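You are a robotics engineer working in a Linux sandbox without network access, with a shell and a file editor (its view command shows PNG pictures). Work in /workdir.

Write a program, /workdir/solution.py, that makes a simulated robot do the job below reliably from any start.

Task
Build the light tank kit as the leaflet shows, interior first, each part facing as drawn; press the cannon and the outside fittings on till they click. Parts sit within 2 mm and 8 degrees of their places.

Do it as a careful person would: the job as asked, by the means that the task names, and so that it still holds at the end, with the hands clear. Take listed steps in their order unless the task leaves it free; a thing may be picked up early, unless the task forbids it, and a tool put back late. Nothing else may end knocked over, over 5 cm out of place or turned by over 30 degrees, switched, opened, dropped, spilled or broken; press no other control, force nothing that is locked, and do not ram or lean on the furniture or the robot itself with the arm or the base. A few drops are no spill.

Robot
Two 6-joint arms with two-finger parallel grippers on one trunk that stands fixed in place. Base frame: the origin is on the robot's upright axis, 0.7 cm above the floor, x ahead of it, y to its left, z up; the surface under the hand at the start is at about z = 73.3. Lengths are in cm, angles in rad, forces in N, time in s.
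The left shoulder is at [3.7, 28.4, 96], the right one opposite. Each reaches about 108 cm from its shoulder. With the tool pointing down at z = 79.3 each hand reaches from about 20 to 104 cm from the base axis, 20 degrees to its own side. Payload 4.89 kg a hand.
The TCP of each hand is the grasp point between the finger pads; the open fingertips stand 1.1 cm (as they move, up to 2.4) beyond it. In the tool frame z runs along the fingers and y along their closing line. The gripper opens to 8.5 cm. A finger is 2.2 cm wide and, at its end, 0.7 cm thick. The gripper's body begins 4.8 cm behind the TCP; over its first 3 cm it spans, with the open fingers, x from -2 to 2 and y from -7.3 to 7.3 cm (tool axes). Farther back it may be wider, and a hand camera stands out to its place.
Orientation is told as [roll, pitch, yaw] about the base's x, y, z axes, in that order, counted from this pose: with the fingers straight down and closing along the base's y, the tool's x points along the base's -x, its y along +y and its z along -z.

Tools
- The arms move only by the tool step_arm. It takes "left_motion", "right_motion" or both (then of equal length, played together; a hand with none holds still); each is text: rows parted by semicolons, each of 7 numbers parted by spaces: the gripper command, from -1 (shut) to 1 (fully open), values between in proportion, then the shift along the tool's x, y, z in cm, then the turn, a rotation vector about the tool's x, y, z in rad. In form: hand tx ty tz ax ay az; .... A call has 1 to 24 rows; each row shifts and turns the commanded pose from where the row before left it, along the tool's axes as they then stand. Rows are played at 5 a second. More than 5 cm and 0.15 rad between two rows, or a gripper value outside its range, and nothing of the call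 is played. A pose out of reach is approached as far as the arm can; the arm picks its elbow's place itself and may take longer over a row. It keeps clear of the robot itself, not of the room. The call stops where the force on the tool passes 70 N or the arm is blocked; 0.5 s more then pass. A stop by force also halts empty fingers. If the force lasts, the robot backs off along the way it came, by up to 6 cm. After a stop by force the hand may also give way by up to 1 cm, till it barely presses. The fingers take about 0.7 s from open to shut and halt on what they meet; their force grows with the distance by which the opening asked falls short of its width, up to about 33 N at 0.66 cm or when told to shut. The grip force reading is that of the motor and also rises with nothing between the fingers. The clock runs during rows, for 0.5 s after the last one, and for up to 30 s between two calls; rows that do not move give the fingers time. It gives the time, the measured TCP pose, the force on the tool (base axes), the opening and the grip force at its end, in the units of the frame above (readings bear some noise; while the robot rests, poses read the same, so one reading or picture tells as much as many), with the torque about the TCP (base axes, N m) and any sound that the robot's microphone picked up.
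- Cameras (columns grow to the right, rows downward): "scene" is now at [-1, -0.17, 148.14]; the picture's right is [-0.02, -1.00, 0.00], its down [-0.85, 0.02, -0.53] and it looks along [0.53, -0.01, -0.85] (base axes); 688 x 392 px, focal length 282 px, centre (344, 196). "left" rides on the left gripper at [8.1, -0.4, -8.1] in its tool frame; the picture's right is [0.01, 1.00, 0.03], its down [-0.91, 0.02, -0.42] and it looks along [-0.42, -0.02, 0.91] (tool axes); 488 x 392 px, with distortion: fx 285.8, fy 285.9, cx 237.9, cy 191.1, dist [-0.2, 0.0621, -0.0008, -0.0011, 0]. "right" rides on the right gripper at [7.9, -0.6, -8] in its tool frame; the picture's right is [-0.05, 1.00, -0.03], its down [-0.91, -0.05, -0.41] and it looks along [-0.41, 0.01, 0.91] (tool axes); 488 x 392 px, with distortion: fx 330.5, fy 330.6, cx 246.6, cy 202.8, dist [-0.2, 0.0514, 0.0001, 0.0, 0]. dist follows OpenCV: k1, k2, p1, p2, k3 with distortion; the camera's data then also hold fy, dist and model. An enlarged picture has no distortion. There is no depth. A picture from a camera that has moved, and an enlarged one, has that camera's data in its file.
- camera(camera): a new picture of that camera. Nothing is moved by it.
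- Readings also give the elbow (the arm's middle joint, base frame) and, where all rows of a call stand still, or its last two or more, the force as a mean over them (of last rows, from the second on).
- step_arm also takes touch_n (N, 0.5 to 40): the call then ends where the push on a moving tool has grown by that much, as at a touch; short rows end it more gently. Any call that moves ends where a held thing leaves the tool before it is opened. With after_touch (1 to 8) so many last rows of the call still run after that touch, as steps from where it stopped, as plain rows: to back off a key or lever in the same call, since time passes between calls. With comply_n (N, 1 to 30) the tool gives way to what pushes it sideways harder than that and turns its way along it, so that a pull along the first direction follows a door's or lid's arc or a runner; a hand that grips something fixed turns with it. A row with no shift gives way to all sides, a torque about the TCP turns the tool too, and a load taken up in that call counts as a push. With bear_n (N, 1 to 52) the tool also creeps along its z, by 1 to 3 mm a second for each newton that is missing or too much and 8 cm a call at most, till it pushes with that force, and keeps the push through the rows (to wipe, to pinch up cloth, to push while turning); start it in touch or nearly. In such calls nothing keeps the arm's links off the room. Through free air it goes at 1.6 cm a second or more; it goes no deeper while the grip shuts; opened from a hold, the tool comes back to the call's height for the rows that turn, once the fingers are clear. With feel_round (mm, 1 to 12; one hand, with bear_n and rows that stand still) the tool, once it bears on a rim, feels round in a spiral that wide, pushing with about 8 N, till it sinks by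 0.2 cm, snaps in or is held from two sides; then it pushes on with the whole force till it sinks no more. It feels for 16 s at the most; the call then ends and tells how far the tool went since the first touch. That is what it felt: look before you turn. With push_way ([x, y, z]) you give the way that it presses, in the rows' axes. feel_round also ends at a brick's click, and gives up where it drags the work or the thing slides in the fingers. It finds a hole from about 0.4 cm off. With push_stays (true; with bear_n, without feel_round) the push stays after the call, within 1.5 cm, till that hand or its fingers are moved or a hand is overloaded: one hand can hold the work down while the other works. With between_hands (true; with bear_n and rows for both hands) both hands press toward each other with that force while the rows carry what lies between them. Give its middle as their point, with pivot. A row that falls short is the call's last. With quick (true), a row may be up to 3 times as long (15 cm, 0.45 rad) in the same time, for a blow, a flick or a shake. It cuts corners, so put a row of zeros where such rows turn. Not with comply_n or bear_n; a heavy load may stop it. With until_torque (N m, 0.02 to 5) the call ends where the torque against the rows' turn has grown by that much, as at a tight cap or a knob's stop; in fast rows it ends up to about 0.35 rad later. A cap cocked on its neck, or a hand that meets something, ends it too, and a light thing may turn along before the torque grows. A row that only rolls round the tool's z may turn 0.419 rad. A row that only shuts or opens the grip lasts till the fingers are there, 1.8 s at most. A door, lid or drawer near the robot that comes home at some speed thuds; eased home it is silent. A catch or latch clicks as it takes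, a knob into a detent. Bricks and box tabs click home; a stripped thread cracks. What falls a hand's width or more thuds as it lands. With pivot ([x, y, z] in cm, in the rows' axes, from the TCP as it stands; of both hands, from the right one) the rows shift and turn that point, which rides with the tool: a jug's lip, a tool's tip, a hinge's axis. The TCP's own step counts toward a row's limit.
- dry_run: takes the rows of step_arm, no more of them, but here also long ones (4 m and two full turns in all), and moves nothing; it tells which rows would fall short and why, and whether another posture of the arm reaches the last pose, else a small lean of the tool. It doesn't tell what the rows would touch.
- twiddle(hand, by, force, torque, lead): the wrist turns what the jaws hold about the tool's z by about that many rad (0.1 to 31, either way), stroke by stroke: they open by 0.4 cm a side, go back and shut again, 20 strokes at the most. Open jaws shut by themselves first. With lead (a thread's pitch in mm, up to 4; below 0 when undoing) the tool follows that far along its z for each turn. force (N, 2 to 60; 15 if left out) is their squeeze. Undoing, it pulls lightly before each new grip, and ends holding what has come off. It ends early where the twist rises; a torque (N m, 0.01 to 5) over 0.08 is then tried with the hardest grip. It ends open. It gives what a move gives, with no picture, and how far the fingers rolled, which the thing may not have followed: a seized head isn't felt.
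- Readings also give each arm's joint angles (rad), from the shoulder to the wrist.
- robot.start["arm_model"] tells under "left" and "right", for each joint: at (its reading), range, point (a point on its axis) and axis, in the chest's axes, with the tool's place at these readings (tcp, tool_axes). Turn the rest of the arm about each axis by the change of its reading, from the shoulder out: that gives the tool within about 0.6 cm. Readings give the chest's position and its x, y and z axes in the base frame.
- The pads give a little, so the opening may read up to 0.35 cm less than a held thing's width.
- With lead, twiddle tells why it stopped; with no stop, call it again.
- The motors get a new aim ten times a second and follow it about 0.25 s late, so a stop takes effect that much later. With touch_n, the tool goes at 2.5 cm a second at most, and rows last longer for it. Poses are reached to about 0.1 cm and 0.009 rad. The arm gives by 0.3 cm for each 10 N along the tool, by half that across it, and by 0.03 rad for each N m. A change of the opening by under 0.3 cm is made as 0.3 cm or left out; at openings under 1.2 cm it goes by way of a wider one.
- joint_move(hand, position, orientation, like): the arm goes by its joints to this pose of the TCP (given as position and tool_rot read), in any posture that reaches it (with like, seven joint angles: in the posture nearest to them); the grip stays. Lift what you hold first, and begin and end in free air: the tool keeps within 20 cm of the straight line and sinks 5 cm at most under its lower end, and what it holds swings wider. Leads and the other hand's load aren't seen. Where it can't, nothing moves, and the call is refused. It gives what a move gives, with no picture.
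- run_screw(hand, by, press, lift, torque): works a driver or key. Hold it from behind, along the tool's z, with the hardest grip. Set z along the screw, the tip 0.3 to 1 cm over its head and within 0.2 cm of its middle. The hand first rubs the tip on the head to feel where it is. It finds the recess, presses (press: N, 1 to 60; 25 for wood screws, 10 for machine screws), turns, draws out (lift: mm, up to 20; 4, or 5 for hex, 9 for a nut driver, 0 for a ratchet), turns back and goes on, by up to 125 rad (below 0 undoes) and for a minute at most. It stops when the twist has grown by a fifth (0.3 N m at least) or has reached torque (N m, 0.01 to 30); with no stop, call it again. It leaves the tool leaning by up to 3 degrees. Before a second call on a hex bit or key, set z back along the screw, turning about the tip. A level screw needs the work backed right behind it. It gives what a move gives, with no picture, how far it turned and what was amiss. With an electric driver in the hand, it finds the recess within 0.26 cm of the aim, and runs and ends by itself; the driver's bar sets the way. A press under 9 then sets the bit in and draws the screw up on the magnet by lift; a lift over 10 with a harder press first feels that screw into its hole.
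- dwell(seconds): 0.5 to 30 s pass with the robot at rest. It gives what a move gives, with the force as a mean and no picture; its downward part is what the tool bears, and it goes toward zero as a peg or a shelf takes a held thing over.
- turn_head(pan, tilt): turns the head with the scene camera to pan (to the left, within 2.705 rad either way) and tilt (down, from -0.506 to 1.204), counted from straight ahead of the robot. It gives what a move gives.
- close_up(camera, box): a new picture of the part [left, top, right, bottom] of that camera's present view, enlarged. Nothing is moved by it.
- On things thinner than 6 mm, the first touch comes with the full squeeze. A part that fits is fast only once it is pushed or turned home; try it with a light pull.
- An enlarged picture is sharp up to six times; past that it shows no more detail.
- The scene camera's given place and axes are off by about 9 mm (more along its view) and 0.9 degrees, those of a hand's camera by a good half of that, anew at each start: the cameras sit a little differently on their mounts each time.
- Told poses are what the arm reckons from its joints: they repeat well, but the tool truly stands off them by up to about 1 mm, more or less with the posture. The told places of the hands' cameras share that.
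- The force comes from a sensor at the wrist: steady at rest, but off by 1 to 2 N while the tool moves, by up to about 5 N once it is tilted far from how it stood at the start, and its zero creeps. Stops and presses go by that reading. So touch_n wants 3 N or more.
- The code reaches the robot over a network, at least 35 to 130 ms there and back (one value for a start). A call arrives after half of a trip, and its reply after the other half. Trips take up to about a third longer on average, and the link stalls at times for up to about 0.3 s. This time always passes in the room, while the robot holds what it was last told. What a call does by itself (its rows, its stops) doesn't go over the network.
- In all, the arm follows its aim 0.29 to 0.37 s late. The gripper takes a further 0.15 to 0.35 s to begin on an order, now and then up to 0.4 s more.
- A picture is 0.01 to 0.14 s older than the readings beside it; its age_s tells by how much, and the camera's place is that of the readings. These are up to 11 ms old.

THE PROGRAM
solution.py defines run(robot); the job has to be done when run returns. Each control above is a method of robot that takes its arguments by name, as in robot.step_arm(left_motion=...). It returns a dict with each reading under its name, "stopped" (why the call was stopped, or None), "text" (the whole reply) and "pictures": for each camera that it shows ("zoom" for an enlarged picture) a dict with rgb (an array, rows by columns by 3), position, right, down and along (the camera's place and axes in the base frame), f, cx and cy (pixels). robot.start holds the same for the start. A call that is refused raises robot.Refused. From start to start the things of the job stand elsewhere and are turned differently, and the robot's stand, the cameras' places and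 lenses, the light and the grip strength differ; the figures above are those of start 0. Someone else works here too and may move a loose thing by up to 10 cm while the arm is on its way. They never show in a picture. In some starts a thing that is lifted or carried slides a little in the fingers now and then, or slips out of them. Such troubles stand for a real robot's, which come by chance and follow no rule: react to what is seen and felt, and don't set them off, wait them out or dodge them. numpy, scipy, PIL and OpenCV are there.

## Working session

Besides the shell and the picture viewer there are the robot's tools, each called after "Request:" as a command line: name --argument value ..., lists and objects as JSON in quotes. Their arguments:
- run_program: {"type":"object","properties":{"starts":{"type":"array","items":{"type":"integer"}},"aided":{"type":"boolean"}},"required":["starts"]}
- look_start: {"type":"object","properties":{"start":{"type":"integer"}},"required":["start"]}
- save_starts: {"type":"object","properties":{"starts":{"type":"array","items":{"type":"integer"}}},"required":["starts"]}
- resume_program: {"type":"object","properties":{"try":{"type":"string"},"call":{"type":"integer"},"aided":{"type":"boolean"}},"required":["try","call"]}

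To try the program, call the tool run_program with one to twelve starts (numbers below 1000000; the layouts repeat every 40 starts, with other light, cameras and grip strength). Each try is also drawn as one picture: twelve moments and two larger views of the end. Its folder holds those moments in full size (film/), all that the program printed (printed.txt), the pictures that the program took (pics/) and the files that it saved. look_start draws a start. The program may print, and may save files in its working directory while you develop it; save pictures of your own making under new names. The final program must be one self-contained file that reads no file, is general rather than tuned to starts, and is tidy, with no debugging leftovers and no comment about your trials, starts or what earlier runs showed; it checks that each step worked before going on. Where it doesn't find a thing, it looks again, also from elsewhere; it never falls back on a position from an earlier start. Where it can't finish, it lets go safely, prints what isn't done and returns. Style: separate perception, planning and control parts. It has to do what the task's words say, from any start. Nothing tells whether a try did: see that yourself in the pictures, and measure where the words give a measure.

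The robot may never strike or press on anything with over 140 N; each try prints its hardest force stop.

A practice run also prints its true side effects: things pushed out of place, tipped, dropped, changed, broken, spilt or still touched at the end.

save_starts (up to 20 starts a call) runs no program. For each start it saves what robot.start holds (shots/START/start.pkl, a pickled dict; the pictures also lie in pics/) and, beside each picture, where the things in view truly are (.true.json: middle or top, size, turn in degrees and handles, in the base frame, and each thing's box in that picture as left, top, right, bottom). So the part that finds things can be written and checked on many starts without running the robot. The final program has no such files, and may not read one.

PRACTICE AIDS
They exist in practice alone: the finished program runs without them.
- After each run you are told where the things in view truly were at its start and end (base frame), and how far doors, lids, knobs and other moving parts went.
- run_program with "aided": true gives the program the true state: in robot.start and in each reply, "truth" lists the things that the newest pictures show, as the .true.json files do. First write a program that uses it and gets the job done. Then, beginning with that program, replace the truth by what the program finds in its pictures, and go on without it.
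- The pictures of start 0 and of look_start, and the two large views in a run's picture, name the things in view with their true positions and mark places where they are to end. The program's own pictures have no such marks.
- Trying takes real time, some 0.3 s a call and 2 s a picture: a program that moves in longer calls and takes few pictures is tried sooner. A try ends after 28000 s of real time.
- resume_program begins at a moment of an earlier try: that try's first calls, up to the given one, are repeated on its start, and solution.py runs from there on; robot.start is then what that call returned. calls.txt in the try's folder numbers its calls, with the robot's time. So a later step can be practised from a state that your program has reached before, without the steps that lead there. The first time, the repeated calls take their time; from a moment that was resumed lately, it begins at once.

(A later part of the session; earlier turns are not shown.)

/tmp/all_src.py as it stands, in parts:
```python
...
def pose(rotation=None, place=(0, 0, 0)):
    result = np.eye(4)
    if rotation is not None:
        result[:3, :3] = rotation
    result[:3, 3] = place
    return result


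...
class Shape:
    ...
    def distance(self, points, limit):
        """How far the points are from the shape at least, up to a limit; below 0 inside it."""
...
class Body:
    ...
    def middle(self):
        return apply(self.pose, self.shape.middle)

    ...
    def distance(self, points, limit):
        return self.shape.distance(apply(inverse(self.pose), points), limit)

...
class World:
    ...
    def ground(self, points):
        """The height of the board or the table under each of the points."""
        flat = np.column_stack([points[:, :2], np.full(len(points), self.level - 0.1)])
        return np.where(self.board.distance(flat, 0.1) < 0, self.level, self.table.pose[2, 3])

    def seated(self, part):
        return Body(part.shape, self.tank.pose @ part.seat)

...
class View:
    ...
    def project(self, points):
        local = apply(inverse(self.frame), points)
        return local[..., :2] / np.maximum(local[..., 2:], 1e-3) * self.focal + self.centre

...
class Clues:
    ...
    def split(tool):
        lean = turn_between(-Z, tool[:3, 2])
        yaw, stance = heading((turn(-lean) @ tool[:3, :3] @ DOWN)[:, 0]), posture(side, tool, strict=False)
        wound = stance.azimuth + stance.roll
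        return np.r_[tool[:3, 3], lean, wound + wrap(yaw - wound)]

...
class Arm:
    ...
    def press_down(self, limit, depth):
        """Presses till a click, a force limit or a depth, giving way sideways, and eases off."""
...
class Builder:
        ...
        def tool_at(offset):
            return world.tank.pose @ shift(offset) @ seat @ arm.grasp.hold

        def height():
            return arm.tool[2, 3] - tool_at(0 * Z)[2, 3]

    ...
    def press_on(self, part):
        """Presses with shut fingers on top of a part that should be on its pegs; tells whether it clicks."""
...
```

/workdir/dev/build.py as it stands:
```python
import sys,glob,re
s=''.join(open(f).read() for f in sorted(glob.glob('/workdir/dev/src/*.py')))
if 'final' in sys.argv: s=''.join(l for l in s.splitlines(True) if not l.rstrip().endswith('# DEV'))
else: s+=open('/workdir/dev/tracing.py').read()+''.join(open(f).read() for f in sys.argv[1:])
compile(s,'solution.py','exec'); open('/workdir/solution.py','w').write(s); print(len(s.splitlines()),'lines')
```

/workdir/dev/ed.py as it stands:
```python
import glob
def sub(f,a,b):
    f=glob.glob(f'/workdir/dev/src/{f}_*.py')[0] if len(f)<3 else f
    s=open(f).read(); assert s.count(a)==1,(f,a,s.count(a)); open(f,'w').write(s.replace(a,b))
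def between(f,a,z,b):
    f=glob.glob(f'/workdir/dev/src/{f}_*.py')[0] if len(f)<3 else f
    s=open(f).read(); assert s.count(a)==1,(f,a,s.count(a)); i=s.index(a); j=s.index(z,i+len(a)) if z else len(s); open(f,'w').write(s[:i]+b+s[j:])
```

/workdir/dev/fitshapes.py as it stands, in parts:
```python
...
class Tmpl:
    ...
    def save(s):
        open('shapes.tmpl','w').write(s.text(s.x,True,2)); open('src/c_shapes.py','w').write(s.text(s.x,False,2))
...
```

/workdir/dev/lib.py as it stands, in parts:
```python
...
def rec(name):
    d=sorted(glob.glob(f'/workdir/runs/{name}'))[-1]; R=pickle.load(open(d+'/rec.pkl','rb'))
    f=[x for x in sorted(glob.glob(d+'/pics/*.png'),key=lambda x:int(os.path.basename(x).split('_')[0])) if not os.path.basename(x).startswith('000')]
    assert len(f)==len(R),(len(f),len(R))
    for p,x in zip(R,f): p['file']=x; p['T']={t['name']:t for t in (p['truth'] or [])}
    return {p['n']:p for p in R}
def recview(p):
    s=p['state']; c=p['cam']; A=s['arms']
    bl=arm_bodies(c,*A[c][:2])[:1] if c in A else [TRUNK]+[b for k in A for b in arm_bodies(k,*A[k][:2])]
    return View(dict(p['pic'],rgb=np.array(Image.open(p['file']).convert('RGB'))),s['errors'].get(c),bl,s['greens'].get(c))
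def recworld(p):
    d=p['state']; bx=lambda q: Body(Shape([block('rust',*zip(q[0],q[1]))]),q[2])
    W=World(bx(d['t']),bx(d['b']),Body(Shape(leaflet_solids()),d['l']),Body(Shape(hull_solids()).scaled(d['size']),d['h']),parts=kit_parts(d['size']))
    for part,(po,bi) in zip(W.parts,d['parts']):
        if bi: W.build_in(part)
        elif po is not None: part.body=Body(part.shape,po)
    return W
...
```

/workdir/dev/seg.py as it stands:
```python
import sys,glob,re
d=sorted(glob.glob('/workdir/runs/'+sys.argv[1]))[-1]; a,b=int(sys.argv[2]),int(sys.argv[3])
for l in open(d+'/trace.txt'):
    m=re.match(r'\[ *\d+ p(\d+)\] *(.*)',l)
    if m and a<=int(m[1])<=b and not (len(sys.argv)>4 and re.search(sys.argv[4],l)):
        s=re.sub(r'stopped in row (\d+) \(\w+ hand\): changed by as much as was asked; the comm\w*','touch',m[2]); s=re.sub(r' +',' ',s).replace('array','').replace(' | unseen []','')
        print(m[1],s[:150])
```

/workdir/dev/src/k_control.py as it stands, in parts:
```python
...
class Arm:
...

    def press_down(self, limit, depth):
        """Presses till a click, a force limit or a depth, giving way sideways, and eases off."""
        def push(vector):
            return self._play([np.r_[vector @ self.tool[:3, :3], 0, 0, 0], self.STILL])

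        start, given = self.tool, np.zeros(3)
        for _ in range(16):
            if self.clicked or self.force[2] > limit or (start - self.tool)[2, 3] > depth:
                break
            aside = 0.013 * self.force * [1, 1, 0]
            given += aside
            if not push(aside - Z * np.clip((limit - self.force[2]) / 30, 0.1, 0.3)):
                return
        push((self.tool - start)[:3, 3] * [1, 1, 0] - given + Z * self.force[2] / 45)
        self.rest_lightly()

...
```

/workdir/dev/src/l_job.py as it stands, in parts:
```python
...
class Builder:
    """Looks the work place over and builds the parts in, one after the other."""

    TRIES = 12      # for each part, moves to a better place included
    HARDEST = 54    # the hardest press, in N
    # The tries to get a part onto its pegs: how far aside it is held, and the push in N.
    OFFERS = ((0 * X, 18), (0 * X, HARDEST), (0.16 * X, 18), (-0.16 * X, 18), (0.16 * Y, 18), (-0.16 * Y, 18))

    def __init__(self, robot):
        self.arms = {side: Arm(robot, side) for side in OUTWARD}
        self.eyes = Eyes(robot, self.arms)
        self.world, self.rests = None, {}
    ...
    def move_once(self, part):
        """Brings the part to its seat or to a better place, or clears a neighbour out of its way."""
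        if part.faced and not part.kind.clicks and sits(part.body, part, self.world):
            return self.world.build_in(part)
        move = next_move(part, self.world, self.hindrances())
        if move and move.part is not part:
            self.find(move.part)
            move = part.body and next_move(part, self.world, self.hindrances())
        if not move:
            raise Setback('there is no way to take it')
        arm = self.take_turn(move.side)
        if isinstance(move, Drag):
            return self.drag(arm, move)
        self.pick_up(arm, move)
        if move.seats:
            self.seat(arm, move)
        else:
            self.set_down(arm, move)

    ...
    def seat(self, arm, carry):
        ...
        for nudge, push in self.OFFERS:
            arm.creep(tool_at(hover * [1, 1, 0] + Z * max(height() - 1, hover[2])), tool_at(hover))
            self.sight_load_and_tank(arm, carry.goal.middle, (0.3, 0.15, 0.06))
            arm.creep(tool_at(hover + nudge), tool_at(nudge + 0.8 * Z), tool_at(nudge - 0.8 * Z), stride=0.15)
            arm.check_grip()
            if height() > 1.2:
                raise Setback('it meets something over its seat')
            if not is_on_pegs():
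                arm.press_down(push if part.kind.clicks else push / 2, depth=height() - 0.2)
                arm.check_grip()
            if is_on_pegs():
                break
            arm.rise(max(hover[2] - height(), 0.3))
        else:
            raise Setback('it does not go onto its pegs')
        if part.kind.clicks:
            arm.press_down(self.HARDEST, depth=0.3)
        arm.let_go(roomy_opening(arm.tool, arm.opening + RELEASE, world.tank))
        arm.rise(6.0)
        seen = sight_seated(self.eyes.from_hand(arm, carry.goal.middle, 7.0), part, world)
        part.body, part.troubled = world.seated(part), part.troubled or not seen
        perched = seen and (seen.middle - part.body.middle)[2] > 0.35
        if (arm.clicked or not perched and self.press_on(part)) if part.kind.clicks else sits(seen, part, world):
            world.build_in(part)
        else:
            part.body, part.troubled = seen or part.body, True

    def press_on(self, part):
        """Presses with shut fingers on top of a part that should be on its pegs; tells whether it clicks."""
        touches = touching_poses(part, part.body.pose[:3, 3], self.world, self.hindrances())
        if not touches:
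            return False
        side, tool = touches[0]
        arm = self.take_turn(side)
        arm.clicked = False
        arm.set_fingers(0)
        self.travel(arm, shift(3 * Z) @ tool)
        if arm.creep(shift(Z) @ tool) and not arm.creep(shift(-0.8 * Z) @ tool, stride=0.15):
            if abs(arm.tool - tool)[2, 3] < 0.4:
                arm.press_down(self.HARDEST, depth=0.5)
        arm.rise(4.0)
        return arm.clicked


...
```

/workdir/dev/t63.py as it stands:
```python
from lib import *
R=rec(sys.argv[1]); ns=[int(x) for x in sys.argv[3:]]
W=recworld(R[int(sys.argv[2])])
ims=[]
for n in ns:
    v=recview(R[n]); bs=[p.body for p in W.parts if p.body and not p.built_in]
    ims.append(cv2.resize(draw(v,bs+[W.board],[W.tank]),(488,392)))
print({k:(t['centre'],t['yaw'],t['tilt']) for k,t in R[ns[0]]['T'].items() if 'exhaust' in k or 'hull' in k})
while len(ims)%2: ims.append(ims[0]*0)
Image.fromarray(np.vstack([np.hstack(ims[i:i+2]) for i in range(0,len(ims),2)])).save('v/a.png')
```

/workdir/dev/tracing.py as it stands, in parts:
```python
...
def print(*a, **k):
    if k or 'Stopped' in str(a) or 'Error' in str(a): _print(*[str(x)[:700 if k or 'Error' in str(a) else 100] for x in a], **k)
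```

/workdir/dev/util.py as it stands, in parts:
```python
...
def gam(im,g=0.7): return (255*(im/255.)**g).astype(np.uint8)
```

```bash
cd /workdir/dev && python seg.py 035_start89 121 125 'push|bear|seen1' ; cat > t64.py <<'E'
from lib import *
R=rec('035_start89')
for n in (122,123,124,125,126,127): print(n,[(t['centre'],t['yaw'],t['tilt']) for k,t in R[n]['T'].items() if 'search' in k or k=='tank turret'])
ims=[]
for n in (125,126,127,128):
    v=recview(R[n]); c=v.project(np.array([R[n]['T']['model searchlight']['centre']],float))[0]
    ims.append(cv2.resize(cv2.getRectSubPix(np.ascontiguousarray(gam(v.rgb,.55)),(130,130),tuple(c.astype(float))),(300,300),interpolation=cv2.INTER_CUBIC))
Image.fromarray(np.hstack(ims)).save('v/a.png')
E
python t64.py; cat > drift.py <<'E'
import glob,re,sys,numpy as np,collections
D=collections.defaultdict(list)
for g in sys.argv[1:]:
  for f in sorted(glob.glob(f'/workdir/runs/{g}/trace.txt')):
    part=None; seq=[]
    for l in open(f):
        m=re.search(r'CARRY (.*?) (left|right)',l)
        if m: part=m[1]
        m=re.search(r'(left|right) (push|bear3| stopped).*\[ *([-\d.]+) +([-\d.]+) +([-\d.]+) *\] \[(.*?)\]',l)
        if m:
            row=(m[2],np.array([float(x) for x in m.groups()[2:5]]),np.array(eval(m[6])),'snap' in l)
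            if m[2]==' stopped': seq=[row]
            else: seq.append(row)
        if 'let go' in l and len(seq)>3:
            top=max(seq,key=lambda r:r[2][2]); D[part].append((np.linalg.norm((seq[-1][1]-seq[0][1])[:2]),top[2][2],any(r[3] for r in seq),f.split('/')[3][1:].replace('_start','/'))); seq=[]
for k,v in D.items():
    v.sort(reverse=True); print(k,len(v),'median %.2f'%np.median([x[0] for x in v]),' '.join('%.2f@%d%s(%s)'%(a,b,'s'*c,d) for a,b,c,d in v[:6]))
E
python drift.py '02[4-8]*' '03*'
```

```text
122 REVIEW [] nose dec 0.68; exhaust 0.76; grille d 0.74; turret 0.66;
122 CARRY searchlight left c1.7 t0/0 Y z0.43 w1.49 f0.00 o1.1 SEAT
123 pre 0.70 [ 0.05 -0.1 0. ] [-0. 0.1 -0. ]deg
123 held 1.48 [0.04 0. 0.01] [0. 0. 0.]deg
124 load 0.69 [-0.02 0.03 0. ] [0. 0. 0.1]deg*
124 tank 0.81 [-0.01 0.03 -0.07] [-0.1 -0. -0. ]deg
125 load 0.63 [ 0.02 -0.02 0. ] [ 0. 0. -0.]deg*
125 tank 0.82 [ 0.02 -0.01 -0.01] [-0.1 -0. 0. ]deg
125 left touch [81.77 12.01 88.04] [1.4, -0.2, 0.4] 1.44
125 let go at [-0.03 -0.78 0.02] [ 0. -0.1 -0.1]deg 1.44 [3.04]
122 [([80.0, 11.4, 83.4], 101.0, 0), ([71.1, -7.7, 76.2], 26.0, 0)]
123 [([80.0, 11.4, 83.4], 101.0, 0), ([71.1, -7.7, 76.2], 26.0, 0)]
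124 [([80.0, 11.4, 83.4], 101.0, 0), ([81.9, 11.9, 87.8], 100.0, 1)]
125 [([80.0, 11.4, 83.4], 101.0, 0), ([81.8, 11.8, 86.8], 101.0, 0)]
126 [([80.1, 11.3, 83.4], 100.0, 0), ([81.6, 11.8, 85.8], 100.0, 14)]
127 [([80.0, 11.3, 83.4], 100.0, 0), ([81.6, 11.8, 85.8], 100.0, 14)]
searchlight 23 median 0.06 7.70@2s(26/31) 0.75@54(35/89) 0.38@23s(30/79) 0.15@38s(27/29) 0.09@23s(27/28) 0.09@4s(28/71)
hatch 17 median 0.04 0.10@19(28/71) 0.08@20s(28/75) 0.08@13s(28/65) 0.06@12s(26/33) 0.06@17s(28/68) 0.06@12s(30/40)
crate 45 median 0.04 0.12@28(28/71) 0.09@29(28/71) 0.08@24(35/92) 0.07@26(30/74) 0.07@9s(30/79) 0.06@13s(27/29)
drum 55 median 0.04 22.03@2s(30/44) 11.45@3s(27/28) 0.13@19s(30/41) 0.10@19s(28/74) 0.09@13s(35/88) 0.08@36s(28/77)
cannon 22 median 0.08 0.16@41s(30/67) 0.13@22s(35/94) 0.13@47s(30/69) 0.12@17s(35/89) 0.12@33s(26/33) 0.11@41s(28/69)
cupola 27 median 0.06 0.15@19(30/74) 0.12@19(28/74) 0.12@45s(28/65) 0.12@16s(27/28) 0.10@19s(30/41) 0.09@29s(28/69)
gearbox 1 median 0.02 0.02@3(27/34)
fuel cell 2 median 0.04 0.04@2(27/34) 0.04@2(28/78)
radiator 2 median 0.01 0.01@3(30/74) 0.00@6(28/65)
nose deck 1 median 0.02 0.02@3(28/73)
seat 3 median 0.10 0.16@4(28/74) 0.10@5(28/78) 0.05@3(30/69)
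exhaust deck 2 median 0.06 0.07@3(35/90) 0.06@6(30/79)
engine 1 median 0.04 0.04@1(35/91)
```

View /workdir/dev/v/a.png

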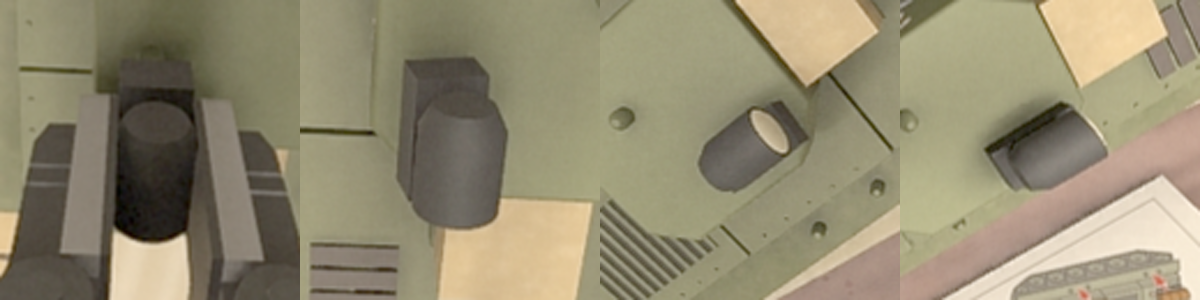

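```bash
cd /workdir/dev && sed -n '/^def sight_seated/,/^def [a-z_]*(.*#NEVER/p' src/g*.py | sed -n 1,62p | grep -v '^\s*$'
```

```text
def sight_seated(view, part, world):
    """A part at or near its seat as one view shows it, or None; the tank's pose is brought up to date."""
    world.tank = fit(world.tank, [view], [world.seated(part)], (0.4, 0.2, 0.08), LEVEL)
    seated, askew = (sighting(fit(world.seated(part), [view], [world.tank], reaches, slack, 4), [view], [world.tank])
                     for reaches, slack in (((0.15, 0.08, 0.05), STANDING), ((0.6, 0.4, 0.2, 0.1, 0.05), FREE)))
    likeness, body = preferring(seated, askew)
    sight_seated.seen = seated, askew  # DEV
    return body if likeness > 0.2 else None
def dislodged(views, world):
    """The outer parts that only rest on their pegs, and that the views should show at their seats but don't."""
    def is_amiss(body):
        shown, whole = (sum(EdgeMatch(body, view, 0.06, others).plain.sum() for view in views)
                        for others in (world.things(), ()))
        body = fit(body, views, world.things(), (0.15,), STANDING)
        dislodged.seen.append((body.shape, shown, whole, sighting(body, views, world.things()).likeness))  # DEV
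        return shown > 0.4 * whole + 20 and sighting(body, views, world.things()).likeness < 0.2
    dislodged.seen = []  # DEV
    resting = [part for part in world.parts if part.built_in and not (part.kind.clicks or part.kind.interior)]
    return [part for part in resting if is_amiss(world.seated(part))]
def sits(body, part, world):
    """Whether a body is within 2 mm and 8 degrees of a part's seat, in any turn that looks the same."""
    offs = [inverse(seated.pose) @ body.pose for seated in world.seatings(part)] if body else []
    return any(np.linalg.norm(off[:3, 3] * [1, 1, 0.7]) < 0.2 and np.linalg.norm(turn_vector(off)) < np.radians(8)
               for off in offs)
# ======================================================================================
# Perception: finding a part that has fallen and may lie any way up
# ======================================================================================
class Sketches:
    """A shape as it looks from all round: for each way, some points on its edges and on its faces."""
    WAYS, EDGES, FACES = 200, 40, 20
    def __init__(self, shape):
        self.ways = np.float32([turn(Z * k * np.pi * (3 - np.sqrt(5))) @ [np.sqrt(1 - height ** 2), 0, height]
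                                for k, height in enumerate(np.linspace(1, -1, self.WAYS))])
        points, tangents, paints = zip(*(self._sketch(shape, way) for way in self.ways))
        self.points, self.tangents = np.float32(points - shape.middle), np.float32(tangents)
        self.paints = np.array(paints)
    def _sketch(self, shape, way, distance=25):
        def evenly(weights, count):
            return np.searchsorted(np.cumsum(weights), (np.arange(count) + 0.5) / count * np.sum(weights))
        eye = shape.middle + distance * way
        points, tangents, plain = shape.outline(eye, shape.radius / 20, shape.radius / 15)
        plane = grid(*2 * [np.linspace(-shape.radius, shape.radius, 30)]).reshape(-1, 2)
        rays = unit(plane @ turn(turn_between(Z, way))[:, :2].T - distance * way)
        depth, solid, _ = shape.cast(eye, rays)
        edges, faces = evenly(plain ** 2, self.EDGES), evenly(solid >= 0, self.FACES)
        return (np.vstack([points[edges], eye + rays[faces] * depth[faces, None]]), tangents[edges],
                paint_channels(shape)[solid[faces]])
class Clues:
```

```bash
cd /workdir/dev && cat > e21.py <<'E'
from ed import *
sub('k','''    def press_down(self, limit, depth):
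        """Presses till a click, a force limit or a depth, giving way sideways, and eases off."""
''','''    def press_down(self, aim, limit, depth):
        """Presses till a click, a force limit or a depth, and eases off.

        The hand gives way sideways, but keeps near its aim, so that it doesn't lever the part over.
        """
''')
sub('k','''            aside = 0.013 * self.force * [1, 1, 0]
''','''            astray = (self.tool - aim)[:3, 3] * [1, 1, 0]
            aside = 0.013 * self.force * [1, 1, 0] - 0.6 * astray * (1 - 0.1 / max(np.linalg.norm(astray), 0.1))
''')
sub('l','''arm.press_down(push if part.kind.clicks else push / 2, depth=height() - 0.2)''','''arm.press_down(tool_at(nudge), push if part.kind.clicks else push / 2, depth=height() - 0.2)''')
sub('l','''arm.press_down(self.HARDEST, depth=0.3)''','''arm.press_down(tool_at(nudge), self.HARDEST, depth=0.3)''')
sub('l','''arm.press_down(self.HARDEST, depth=0.5)''','''arm.press_down(tool, self.HARDEST, depth=0.5)''')
sub('l','''        perched = seen and (seen.middle - part.body.middle)[2] > 0.35
''','''        perched = seen and is_perched(seen, part.body)
''')
sub('l','''        if part.faced and not part.kind.clicks and sits(part.body, part, self.world):
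''','''        if part.faced and sits(part.body, part, self.world) and (not part.kind.clicks or self.press_on(part)):
''')
sub('l','''    TRIES = 12 ''','''    TRIES = 16 ''')
sub('g_','''def sits(body, part, world):''','''def is_perched(body, seated):
    """Whether a body stands too high or too askew over its seat to be pressed home."""
    return (body.middle - seated.middle)[2] > 0.35 or body.pose[:3, 2] @ seated.pose[:3, 2] < np.cos(np.radians(8))


def sits(body, part, world):''')
E
python e21.py; python - <<'E'
import glob,re,numpy as np,collections
D=collections.defaultdict(list)
for f in sorted(glob.glob('/workdir/runs/0[23]*/trace.txt')):
    if f.split('/')[3]<'024': continue
    for l in open(f):
        m=re.search(r'CARRY (.*?) (left|right)',l)
        if m: part=m[1]
        m=re.search(r'seated.* ([\d.]+) \[[^\]]*\] \[[^\]]*\]deg\*? \| ([\d.]+) \[[^\]]*\] \[([^\]]*)\]deg(\*?)',l)
        if m: D[part].append((np.hypot(*[float(x) for x in m[3].split()[:2]])*bool(m[4]),float(m[1]),float(m[2])))
for k,v in D.items(): v.sort(reverse=True); print(k,len(v),' '.join('%.0f(%.2f/%.2f)'%x for x in v[:6] if x[0]>4))
E
```

```text
gearbox 38 
seat 41 
shell bin 41 
engine 41 
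radiator 40 
nose deck 39 
turret deck 38 
exhaust deck 38 
grille deck 34 
turret 35 
cannon 34 
searchlight 33 14(0.34/0.75)
cupola 33 
hatch 33 7(0.65/0.87) 7(0.67/0.80) 7(0.61/0.76)
crate 66 
drum 63 
fuel cell 38 Traceback (most recent call last):
  File "/workdir/dev/e21.py", line 24, in <module>
    sub('g_','''def sits(body, part, world):''','''def is_perched(body, seated):
    ~~~^^^^^^^^^^^^^^^^^^^^^^^^^^^^^^^^^^^^^^^^^^^^^^^^^^^^^^^^^^^^^^^^^^^^^^^^^
        """Whether a body stands too high or too askew over its seat to be pressed home."""
        ^^^^^^^^^^^^^^^^^^^^^^^^^^^^^^^^^^^^^^^^^^^^^^^^^^^^^^^^^^^^^^^^^^^^^^^^^^^^^^^^^^^
    ...<2 lines>...
    
    
    def sits(body, part, world):''')
    ^^^^^^^^^^^^^^^^^^^^^^^^^^^^^^^^
  File "/workdir/dev/ed.py", line 3, in sub
    f=glob.glob(f'/workdir/dev/src/{f}_*.py')[0] if len(f)<3 else f
      ~~~~~~~~~~~~~~~~~~~~~~~~~~~~~~~~~~~~~~~^^^
IndexError: list index out of range
```

```bash
cd /workdir/dev && python - <<'E'
from ed import *
sub('g','''def sits(body, part, world):''','''def is_perched(body, seated):
    """Whether a body stands too high or too askew over its seat to be pressed home."""
    return (body.middle - seated.middle)[2] > 0.35 or body.pose[:3, 2] @ seated.pose[:3, 2] < np.cos(np.radians(8))


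def sits(body, part, world):''')
E
cat > t65.py <<'E'
from lib import *
R=rec('035_start89')
for n in (137,149,161):
    W=recworld(R[n]); p=[q for q in W.parts if q.kind.name=='hatch'][0]; a=R[n]['state']['arms']['left']
    print(n,p.body.middle,p.body.bottom,W.ground(p.body.middle[None]),R[n]['T']['round tank hatch']['centre'],a[0][:3,3],a[0][:3,0],a[0][:3,1], W.board.distance(p.body.middle[None]-[0,0,.3],10))
E
python t65.py; grep TIPS ../runs/035_start89/trace.txt; python t63.py 035_start89 137 136 137 | cut -c1-10
```

```text
137 [57.179 23.728 74.861] 74.16521117963687 [74.165] [57.1, 23.8, 74.9] [57.069 23.72  81.47 ] [-0.977  0.213  0.005] [ 0.213  0.977 -0.005] [2.32]
149 [57.134 23.663 74.861] 74.16521117963687 [74.165] [57.1, 23.8, 74.9] [57.12 23.68 81.54] [-0.939 -0.344  0.   ] [-0.344  0.939 -0.002] [2.376]
161 [57.111 23.728 74.861] 74.16521117963687 [74.165] [57.1, 23.8, 74.9] [56.48 23.91 81.48] [-0.916  0.402  0.002] [ 0.402  0.916 -0.005] [2.402]
[ 120 p20] TIPS [np.float64(0.1), np.float64(0.0)]
{'tank low
```

View /workdir/dev/v/a.png

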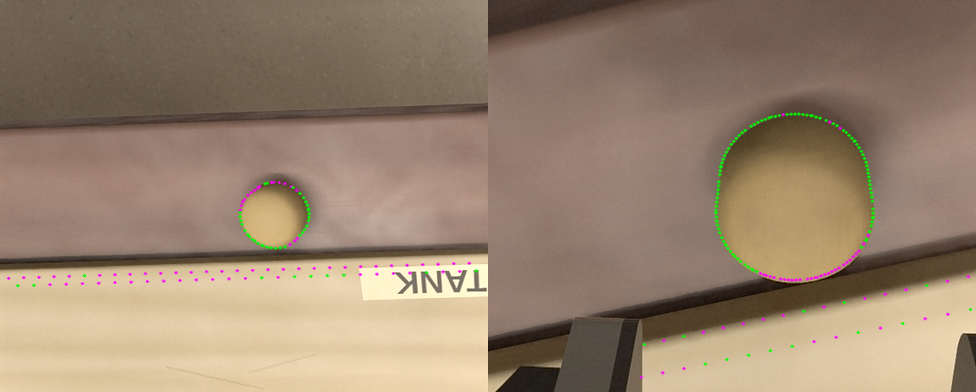

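```bash
cd /workdir/dev; python lint.py; python mkresume.py 035_start89 122 1
```

```text
undefined set() blank3 0 2666
2767 lines
call 347
```

Request:
resume_program --try "035_start89" --call 347 --aided true

```text
start 89: the program ran to its end; ended at 929 s after 56 calls; force stops 0; side effects: none; picture: runs/037_start89/film.png
truly, at the start (base frame, cm): tank lower hull middle [80.6, 8.0, 77.8], turned 100.0 degrees; model gearbox middle [82.4, 31.4, 76.9], turned 25.0 degrees; model seat middle [56.5, 29.2, 76.6], turned 175.0 degrees; shell bin middle [79.5, -38.1, 76.2], turned 162.0 degrees; model engine middle [87.0, -18.8, 77.0], turned 143.0 degrees; model radiator middle [64.9, -3.3, 77.0], turned 177.0 degrees; model fuel cell middle [84.4, 37.3, 76.9], turned -103.0 degrees; tank nose deck middle [77.6, -18.6, 76.4], turned -86.0 degrees; tank turret deck middle [89.8, -43.5, 75.5], turned -16.0 degrees; tank grille deck middle [77.1, -28.0, 76.1], turned 122.0 degrees; tank exhaust deck middle [74.8, 25.8, 76.5], turned 91.0 degrees; tank turret middle [73.9, 34.2, 76.8], turned -166.0 degrees; model cannon middle [66.9, 22.0, 76.1], turned 97.0 degrees; tank cupola middle [67.2, 6.7, 75.9], turned 118.0 degrees; model searchlight middle [69.8, -38.4, 75.4], turned -24.0 degrees; round tank hatch middle [57.1, 23.8, 74.9], turned 115.0 degrees
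truly, at the end (base frame, cm): tank lower hull middle [80.6, 8.0, 77.8], turned 100.0 degrees; tank nose deck middle [79.0, 16.4, 81.0], turned 101.0 degrees; tank turret deck middle [80.2, 10.2, 81.0], turned 100.0 degrees; tank grille deck middle [81.3, 4.4, 80.7], turned 100.0 degrees; tank exhaust deck middle [82.3, -1.2, 81.1], turned 100.0 degrees; tank turret middle [80.0, 11.3, 83.4], turned 99.0 degrees; model cannon middle [78.9, 18.4, 83.3], turned 99.0 degrees; tank cupola middle [67.2, 6.7, 75.9], turned 118.0 degrees; model searchlight middle [81.7, 11.8, 85.7], turned 101.0 degrees; round tank hatch middle [57.1, 23.8, 74.9], turned 115.0 degrees; model locker middle [84.3, 25.3, 75.9], turned -83.0 degrees; model fuel drum middle [59.3, 7.0, 75.8], turned -142.0 degrees; model locker middle [88.4, -24.6, 75.9], turned -5.0 degrees; model fuel drum middle [89.8, -14.0, 76.0], turned 7.0 degrees
```

```bash
cd /workdir/dev; python seg.py 037_start89 5 99 'seen1| tank '
```

```text
9 seen2 searchlight 0.68 [71.1 -7.6 76.1] t0
9 CARRY searchlight left c1.7 t0/0 Y z0.43 w1.49 f0.00 o1.1 SEAT
10 pre 0.75 [ 0.03 -0.11 0. ] [-0. 0.2 -0.1]deg
10 held 1.48 [0.02 0. 0.03] [0. 0. 0.]deg
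11 load 0.74 [-0.05 -0. -0. ] [-0. 0. 1.1]deg*
12 load 0.58 [ 0.03 -0.01 0. ] [-0. 0. 0.2]deg*
12 left touch [81.74 11.98 87.98] [0.3, 0.5, 0.4] 1.48
12 left push [81.77 11.98 87.98] [-0.3, 1.1, 5.9] 1.48
12 left push [81.77 11.98 87.97] [-0.2, 1.5, 10.9] 1.44
12 left push [81.83 12.01 87.95] [-0.1, 1.4, 14.0] 1.44
12 left push [81.86 12.02 87.94] [0.1, -0.4, 15.4] 1.44
12 left push [81.81 12.01 87.92] [0.6, 1.3, 17.3] 1.44
12 left push [81.77 12.01 87.9 ] [0.6, -0.7, 19.1] 1.44
12 left push [81.9 12. 87.9] [-0.5, 0.9, 12.9] 1.44
12 left bear3 [81.8 11.98 87.91] [-0.2, 0.2, 3.3] 1.44
13 load 0.53 [-0.05 0.04 -0. ] [ 0. 0. -0.1]deg*
13 left touch [81.71 11.98 87.91] [0.5, 0.2, 0.9] 1.44
13 left push [81.74 11.98 87.9 ] [0.3, 0.7, 5.5] 1.44
13 left push [81.78 12. 87.89] [0.8, 1.2, 11.2] 1.44
13 left push [81.81 12. 87.89] [0.6, 1.3, 15.9] 1.44
13 left push [81.87 12.01 87.65] [0.2, 0.8, 17.5] 1.44
13 left push snap [81.92 11.98 87.49] [0.3, 1.1, 8.4] 1.44
13 left bear3 [81.84 11.98 87.5 ] [1.1, 0.5, 3.6] 1.44
13 left push [81.83 11.97 87.51] [0.5, 0.5, 1.0] 1.44
13 left bear3 [81.82 11.97 87.5 ] [0.6, 0.3, 3.4] 1.44
13 let go at [-0. -0.1 0.04] [ 0.1 0.1 -0.1]deg 1.44 [3.04]
14 seated 0.67 [-0.04 0.02 0. ] [-0. 0. 2.]deg* | 0.72 [-0.07 -0.02 0.07] [-1.7 0. 1.4]deg
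14 BUILT searchlight rss181/199
16 REVIEW [] nose dec 0.65; exhaust 0.72; grille d 0.74; turret 0.62;
16 END
```

```bash
cd /workdir/dev && cat > offers.py <<'E'
import glob,re,sys,numpy as np,collections
D=collections.defaultdict(list)
for g in sys.argv[1:]:
  for f in sorted(glob.glob(f'/workdir/runs/{g}/trace.txt')):
    part=None
    for l in open(f):
        m=re.search(r'CARRY (.*?) (left|right).*(SEAT|MOVE)',l)
        if m: part=m[1] if m[3]=='SEAT' else None; zs=[]; loads=0
        if not part: continue
        m=re.search(r'(left|right) (push|bear3| stopped).*\[ *([-\d.]+) +([-\d.]+) +([-\d.]+) *\] \[(.*?)\]',l)
        if m: zs.append(float(m[5]))
        loads+=' load ' in l
        m=re.search(r'let go at \[([^\]]*)\]',l)
        if m and zs: D[part].append((zs[0]-zs[-1],loads-1,np.hypot(*[float(x) for x in m[1].split()[:2]]))); part=None
for k,v in D.items():
    v=np.array(v); print('%-12s'%k,len(v),'high first touch',(v[:,0]>.25).sum(),'offers',dict(collections.Counter(v[v[:,1]>1,1].astype(int).tolist())),'xy %.2f %.2f'%tuple(np.percentile(v[:,2],[50,90])))
E
python offers.py '02[4-8]*' '03*'; grep -n "clicks_onto" src/*.py | grep -v "Kind('" | cut -c1-170; sed -n '/    def seated/,/    def next_part/p' src/d_kit.py | grep -v '^\s*$' | head -40
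```

```text
gearbox      41 high first touch 1 offers {} xy 0.04 0.08
seat         42 high first touch 3 offers {2: 1} xy 0.04 0.08
shell bin    42 high first touch 0 offers {} xy 0.04 0.07
engine       42 high first touch 1 offers {} xy 0.04 0.08
radiator     41 high first touch 2 offers {} xy 0.04 0.07
nose deck    40 high first touch 1 offers {} xy 0.04 0.06
turret deck  42 high first touch 1 offers {} xy 0.04 0.08
exhaust deck 43 high first touch 4 offers {6: 2} xy 0.04 0.09
grille deck  36 high first touch 1 offers {} xy 0.04 0.07
turret       37 high first touch 0 offers {} xy 0.05 0.08
cannon       36 high first touch 1 offers {} xy 0.06 0.15
searchlight  35 high first touch 16 offers {2: 5, 6: 1} xy 0.06 0.10
cupola       34 high first touch 7 offers {} xy 0.06 0.13
hatch        36 high first touch 2 offers {6: 1} xy 0.04 0.10
crate        68 high first touch 14 offers {2: 1} xy 0.07 0.13
drum         67 high first touch 14 offers {} xy 0.07 0.12
fuel cell    38 high first touch 2 offers {} xy 0.04 0.06
src/d_kit.py:18:    clicks_onto: str = ''
src/d_kit.py:23:        return bool(self.clicks_onto)
src/d_kit.py:131:            if carrier.kind.name == part.kind.clicks_onto:
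    def seated(self, part):
        return Body(part.shape, self.tank.pose @ part.seat)
    def seatings(self, part):
        """A part at its seat, in each of the turns in which it looks the same."""
        spins = np.arange(part.kind.symmetry) * 2 * np.pi / part.kind.symmetry
        return [Body(part.shape, self.tank.pose @ part.seat @ pose(turn(Z * spin))) for spin in spins]
    def next_part(self):
```

```bash
cd /workdir/dev && cat > offs2.py <<'E'
import glob,re,sys,numpy as np,collections
np.set_printoptions(precision=2,suppress=True)
D=collections.defaultdict(list); A=lambda s:np.array([float(x) for x in s.split()])
for g in sys.argv[1:]:
  for f in sorted(glob.glob(f'/workdir/runs/{g}/trace.txt')):
    part=None
    for l in open(f):
        m=re.search(r'CARRY (.*?) (left|right) \S+ t\d+/(\d+) (\w).*(SEAT|MOVE)',l)
        if m: part=(m[1],m[4]) if m[5]=='SEAT' else None; zs=[]; go=None; ld=np.zeros(3)
        if not part: continue
        m=re.search(r'(left|right) (push|bear3| stopped).*\[ *([-\d.]+) +([-\d.]+) +([-\d.]+) *\] \[(.*?)\]',l)
        if m: zs.append(float(m[5]))
        m=re.search(r'let go at \[([^\]]*)\] \[([^\]]*)\]',l)
        if m and zs: go=A(m[1])
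        m=re.search(r'seated.*?\[([^\]]*)\] \[([^\]]*)\]',l)
        if m and go is not None: D[part].append((zs[0]-zs[-1]>.25,*go[:2],*A(m[1])[:2],A(m[2])[2])); part=None
for k,v in sorted(D.items()):
    v=np.array(v)
    if k[0] in('searchlight','cupola','cannon','turret','hatch'): print(k,len(v),int(v[:,0].sum()),'letgo',v[:,1:3].mean(0),v[:,1:3].std(0),'seen',v[:,3:].mean(0),v[:,3:].std(0), 'high:',v[v[:,0]>0,1:].mean(0) if v[:,0].any() else '')
E
python offs2.py '02[4-8]*' '03*'; grep -n "def peg\|def holes" -A4 src/[bc]*.py | cut -d- -f2- | cut -c1-150
```

```text
('cannon', 'Y') 34 1 letgo [0.04 0.03] [0.05 0.05] seen [ 0.03  0.02 -0.06] [0.04 0.05 0.32] high: [ 0.04 -0.03  0.07 -0.01  0.1 ]
('cupola', 'X') 19 4 letgo [-0.01  0.05] [0.03 0.05] seen [-0.01  0.03 -0.33] [0.02 0.05 0.72] high: [-0.01  0.1  -0.02  0.07 -0.72]
('cupola', 'Y') 14 3 letgo [0.01 0.04] [0.04 0.06] seen [-0.01  0.02 -0.09] [0.09 0.05 0.38] high: [ 0.02  0.09  0.04  0.09 -0.43]
('hatch', 'X') 14 0 letgo [ 0.   -0.01] [0.02 0.03] seen [-0.   -0.01  0.04] [0.02 0.02 0.11] high: 
('hatch', 'Y') 19 1 letgo [0.   0.01] [0.03 0.04] seen [-0.01  0.01 -0.01] [0.03 0.03 0.1 ] high: [-0.05  0.07 -0.02  0.09 -0.2 ]
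('searchlight', 'Y') 34 16 letgo [-0.   -0.04] [0.04 0.18] seen [-0.01 -0.    0.22] [0.03 0.03 0.65] high: [-0.   -0.09 -0.    0.    0.26]
('turret', 'Y') 35 0 letgo [-0.    0.01] [0.04 0.04] seen [0.01 0.01 0.08] [0.05 0.03 0.35] high: 
src/c_shapes.py:1:def holes(x, y):
2-    """The holes in a part's foot that take the pegs: one in the middle, or two on either side of it."""
3-    return [rod('track', 0.3, -0.005, 0, facets=12).at(*place) for place in {(x, y), (-x, -y)}]
4-
5-
src/c_shapes.py:6:def peg(x, y, z, paint='green'):
7-    return lathe(paint, [(0.25, 0), (0.25, 0.38), (0.1, 0.6)], facets=12).at(x, y, z)
8-
9-
10-def hull_solids():
```

```bash
cd /workdir/dev && python build.py && cp -r src bak/src_g
```

```text
2748 lines
```

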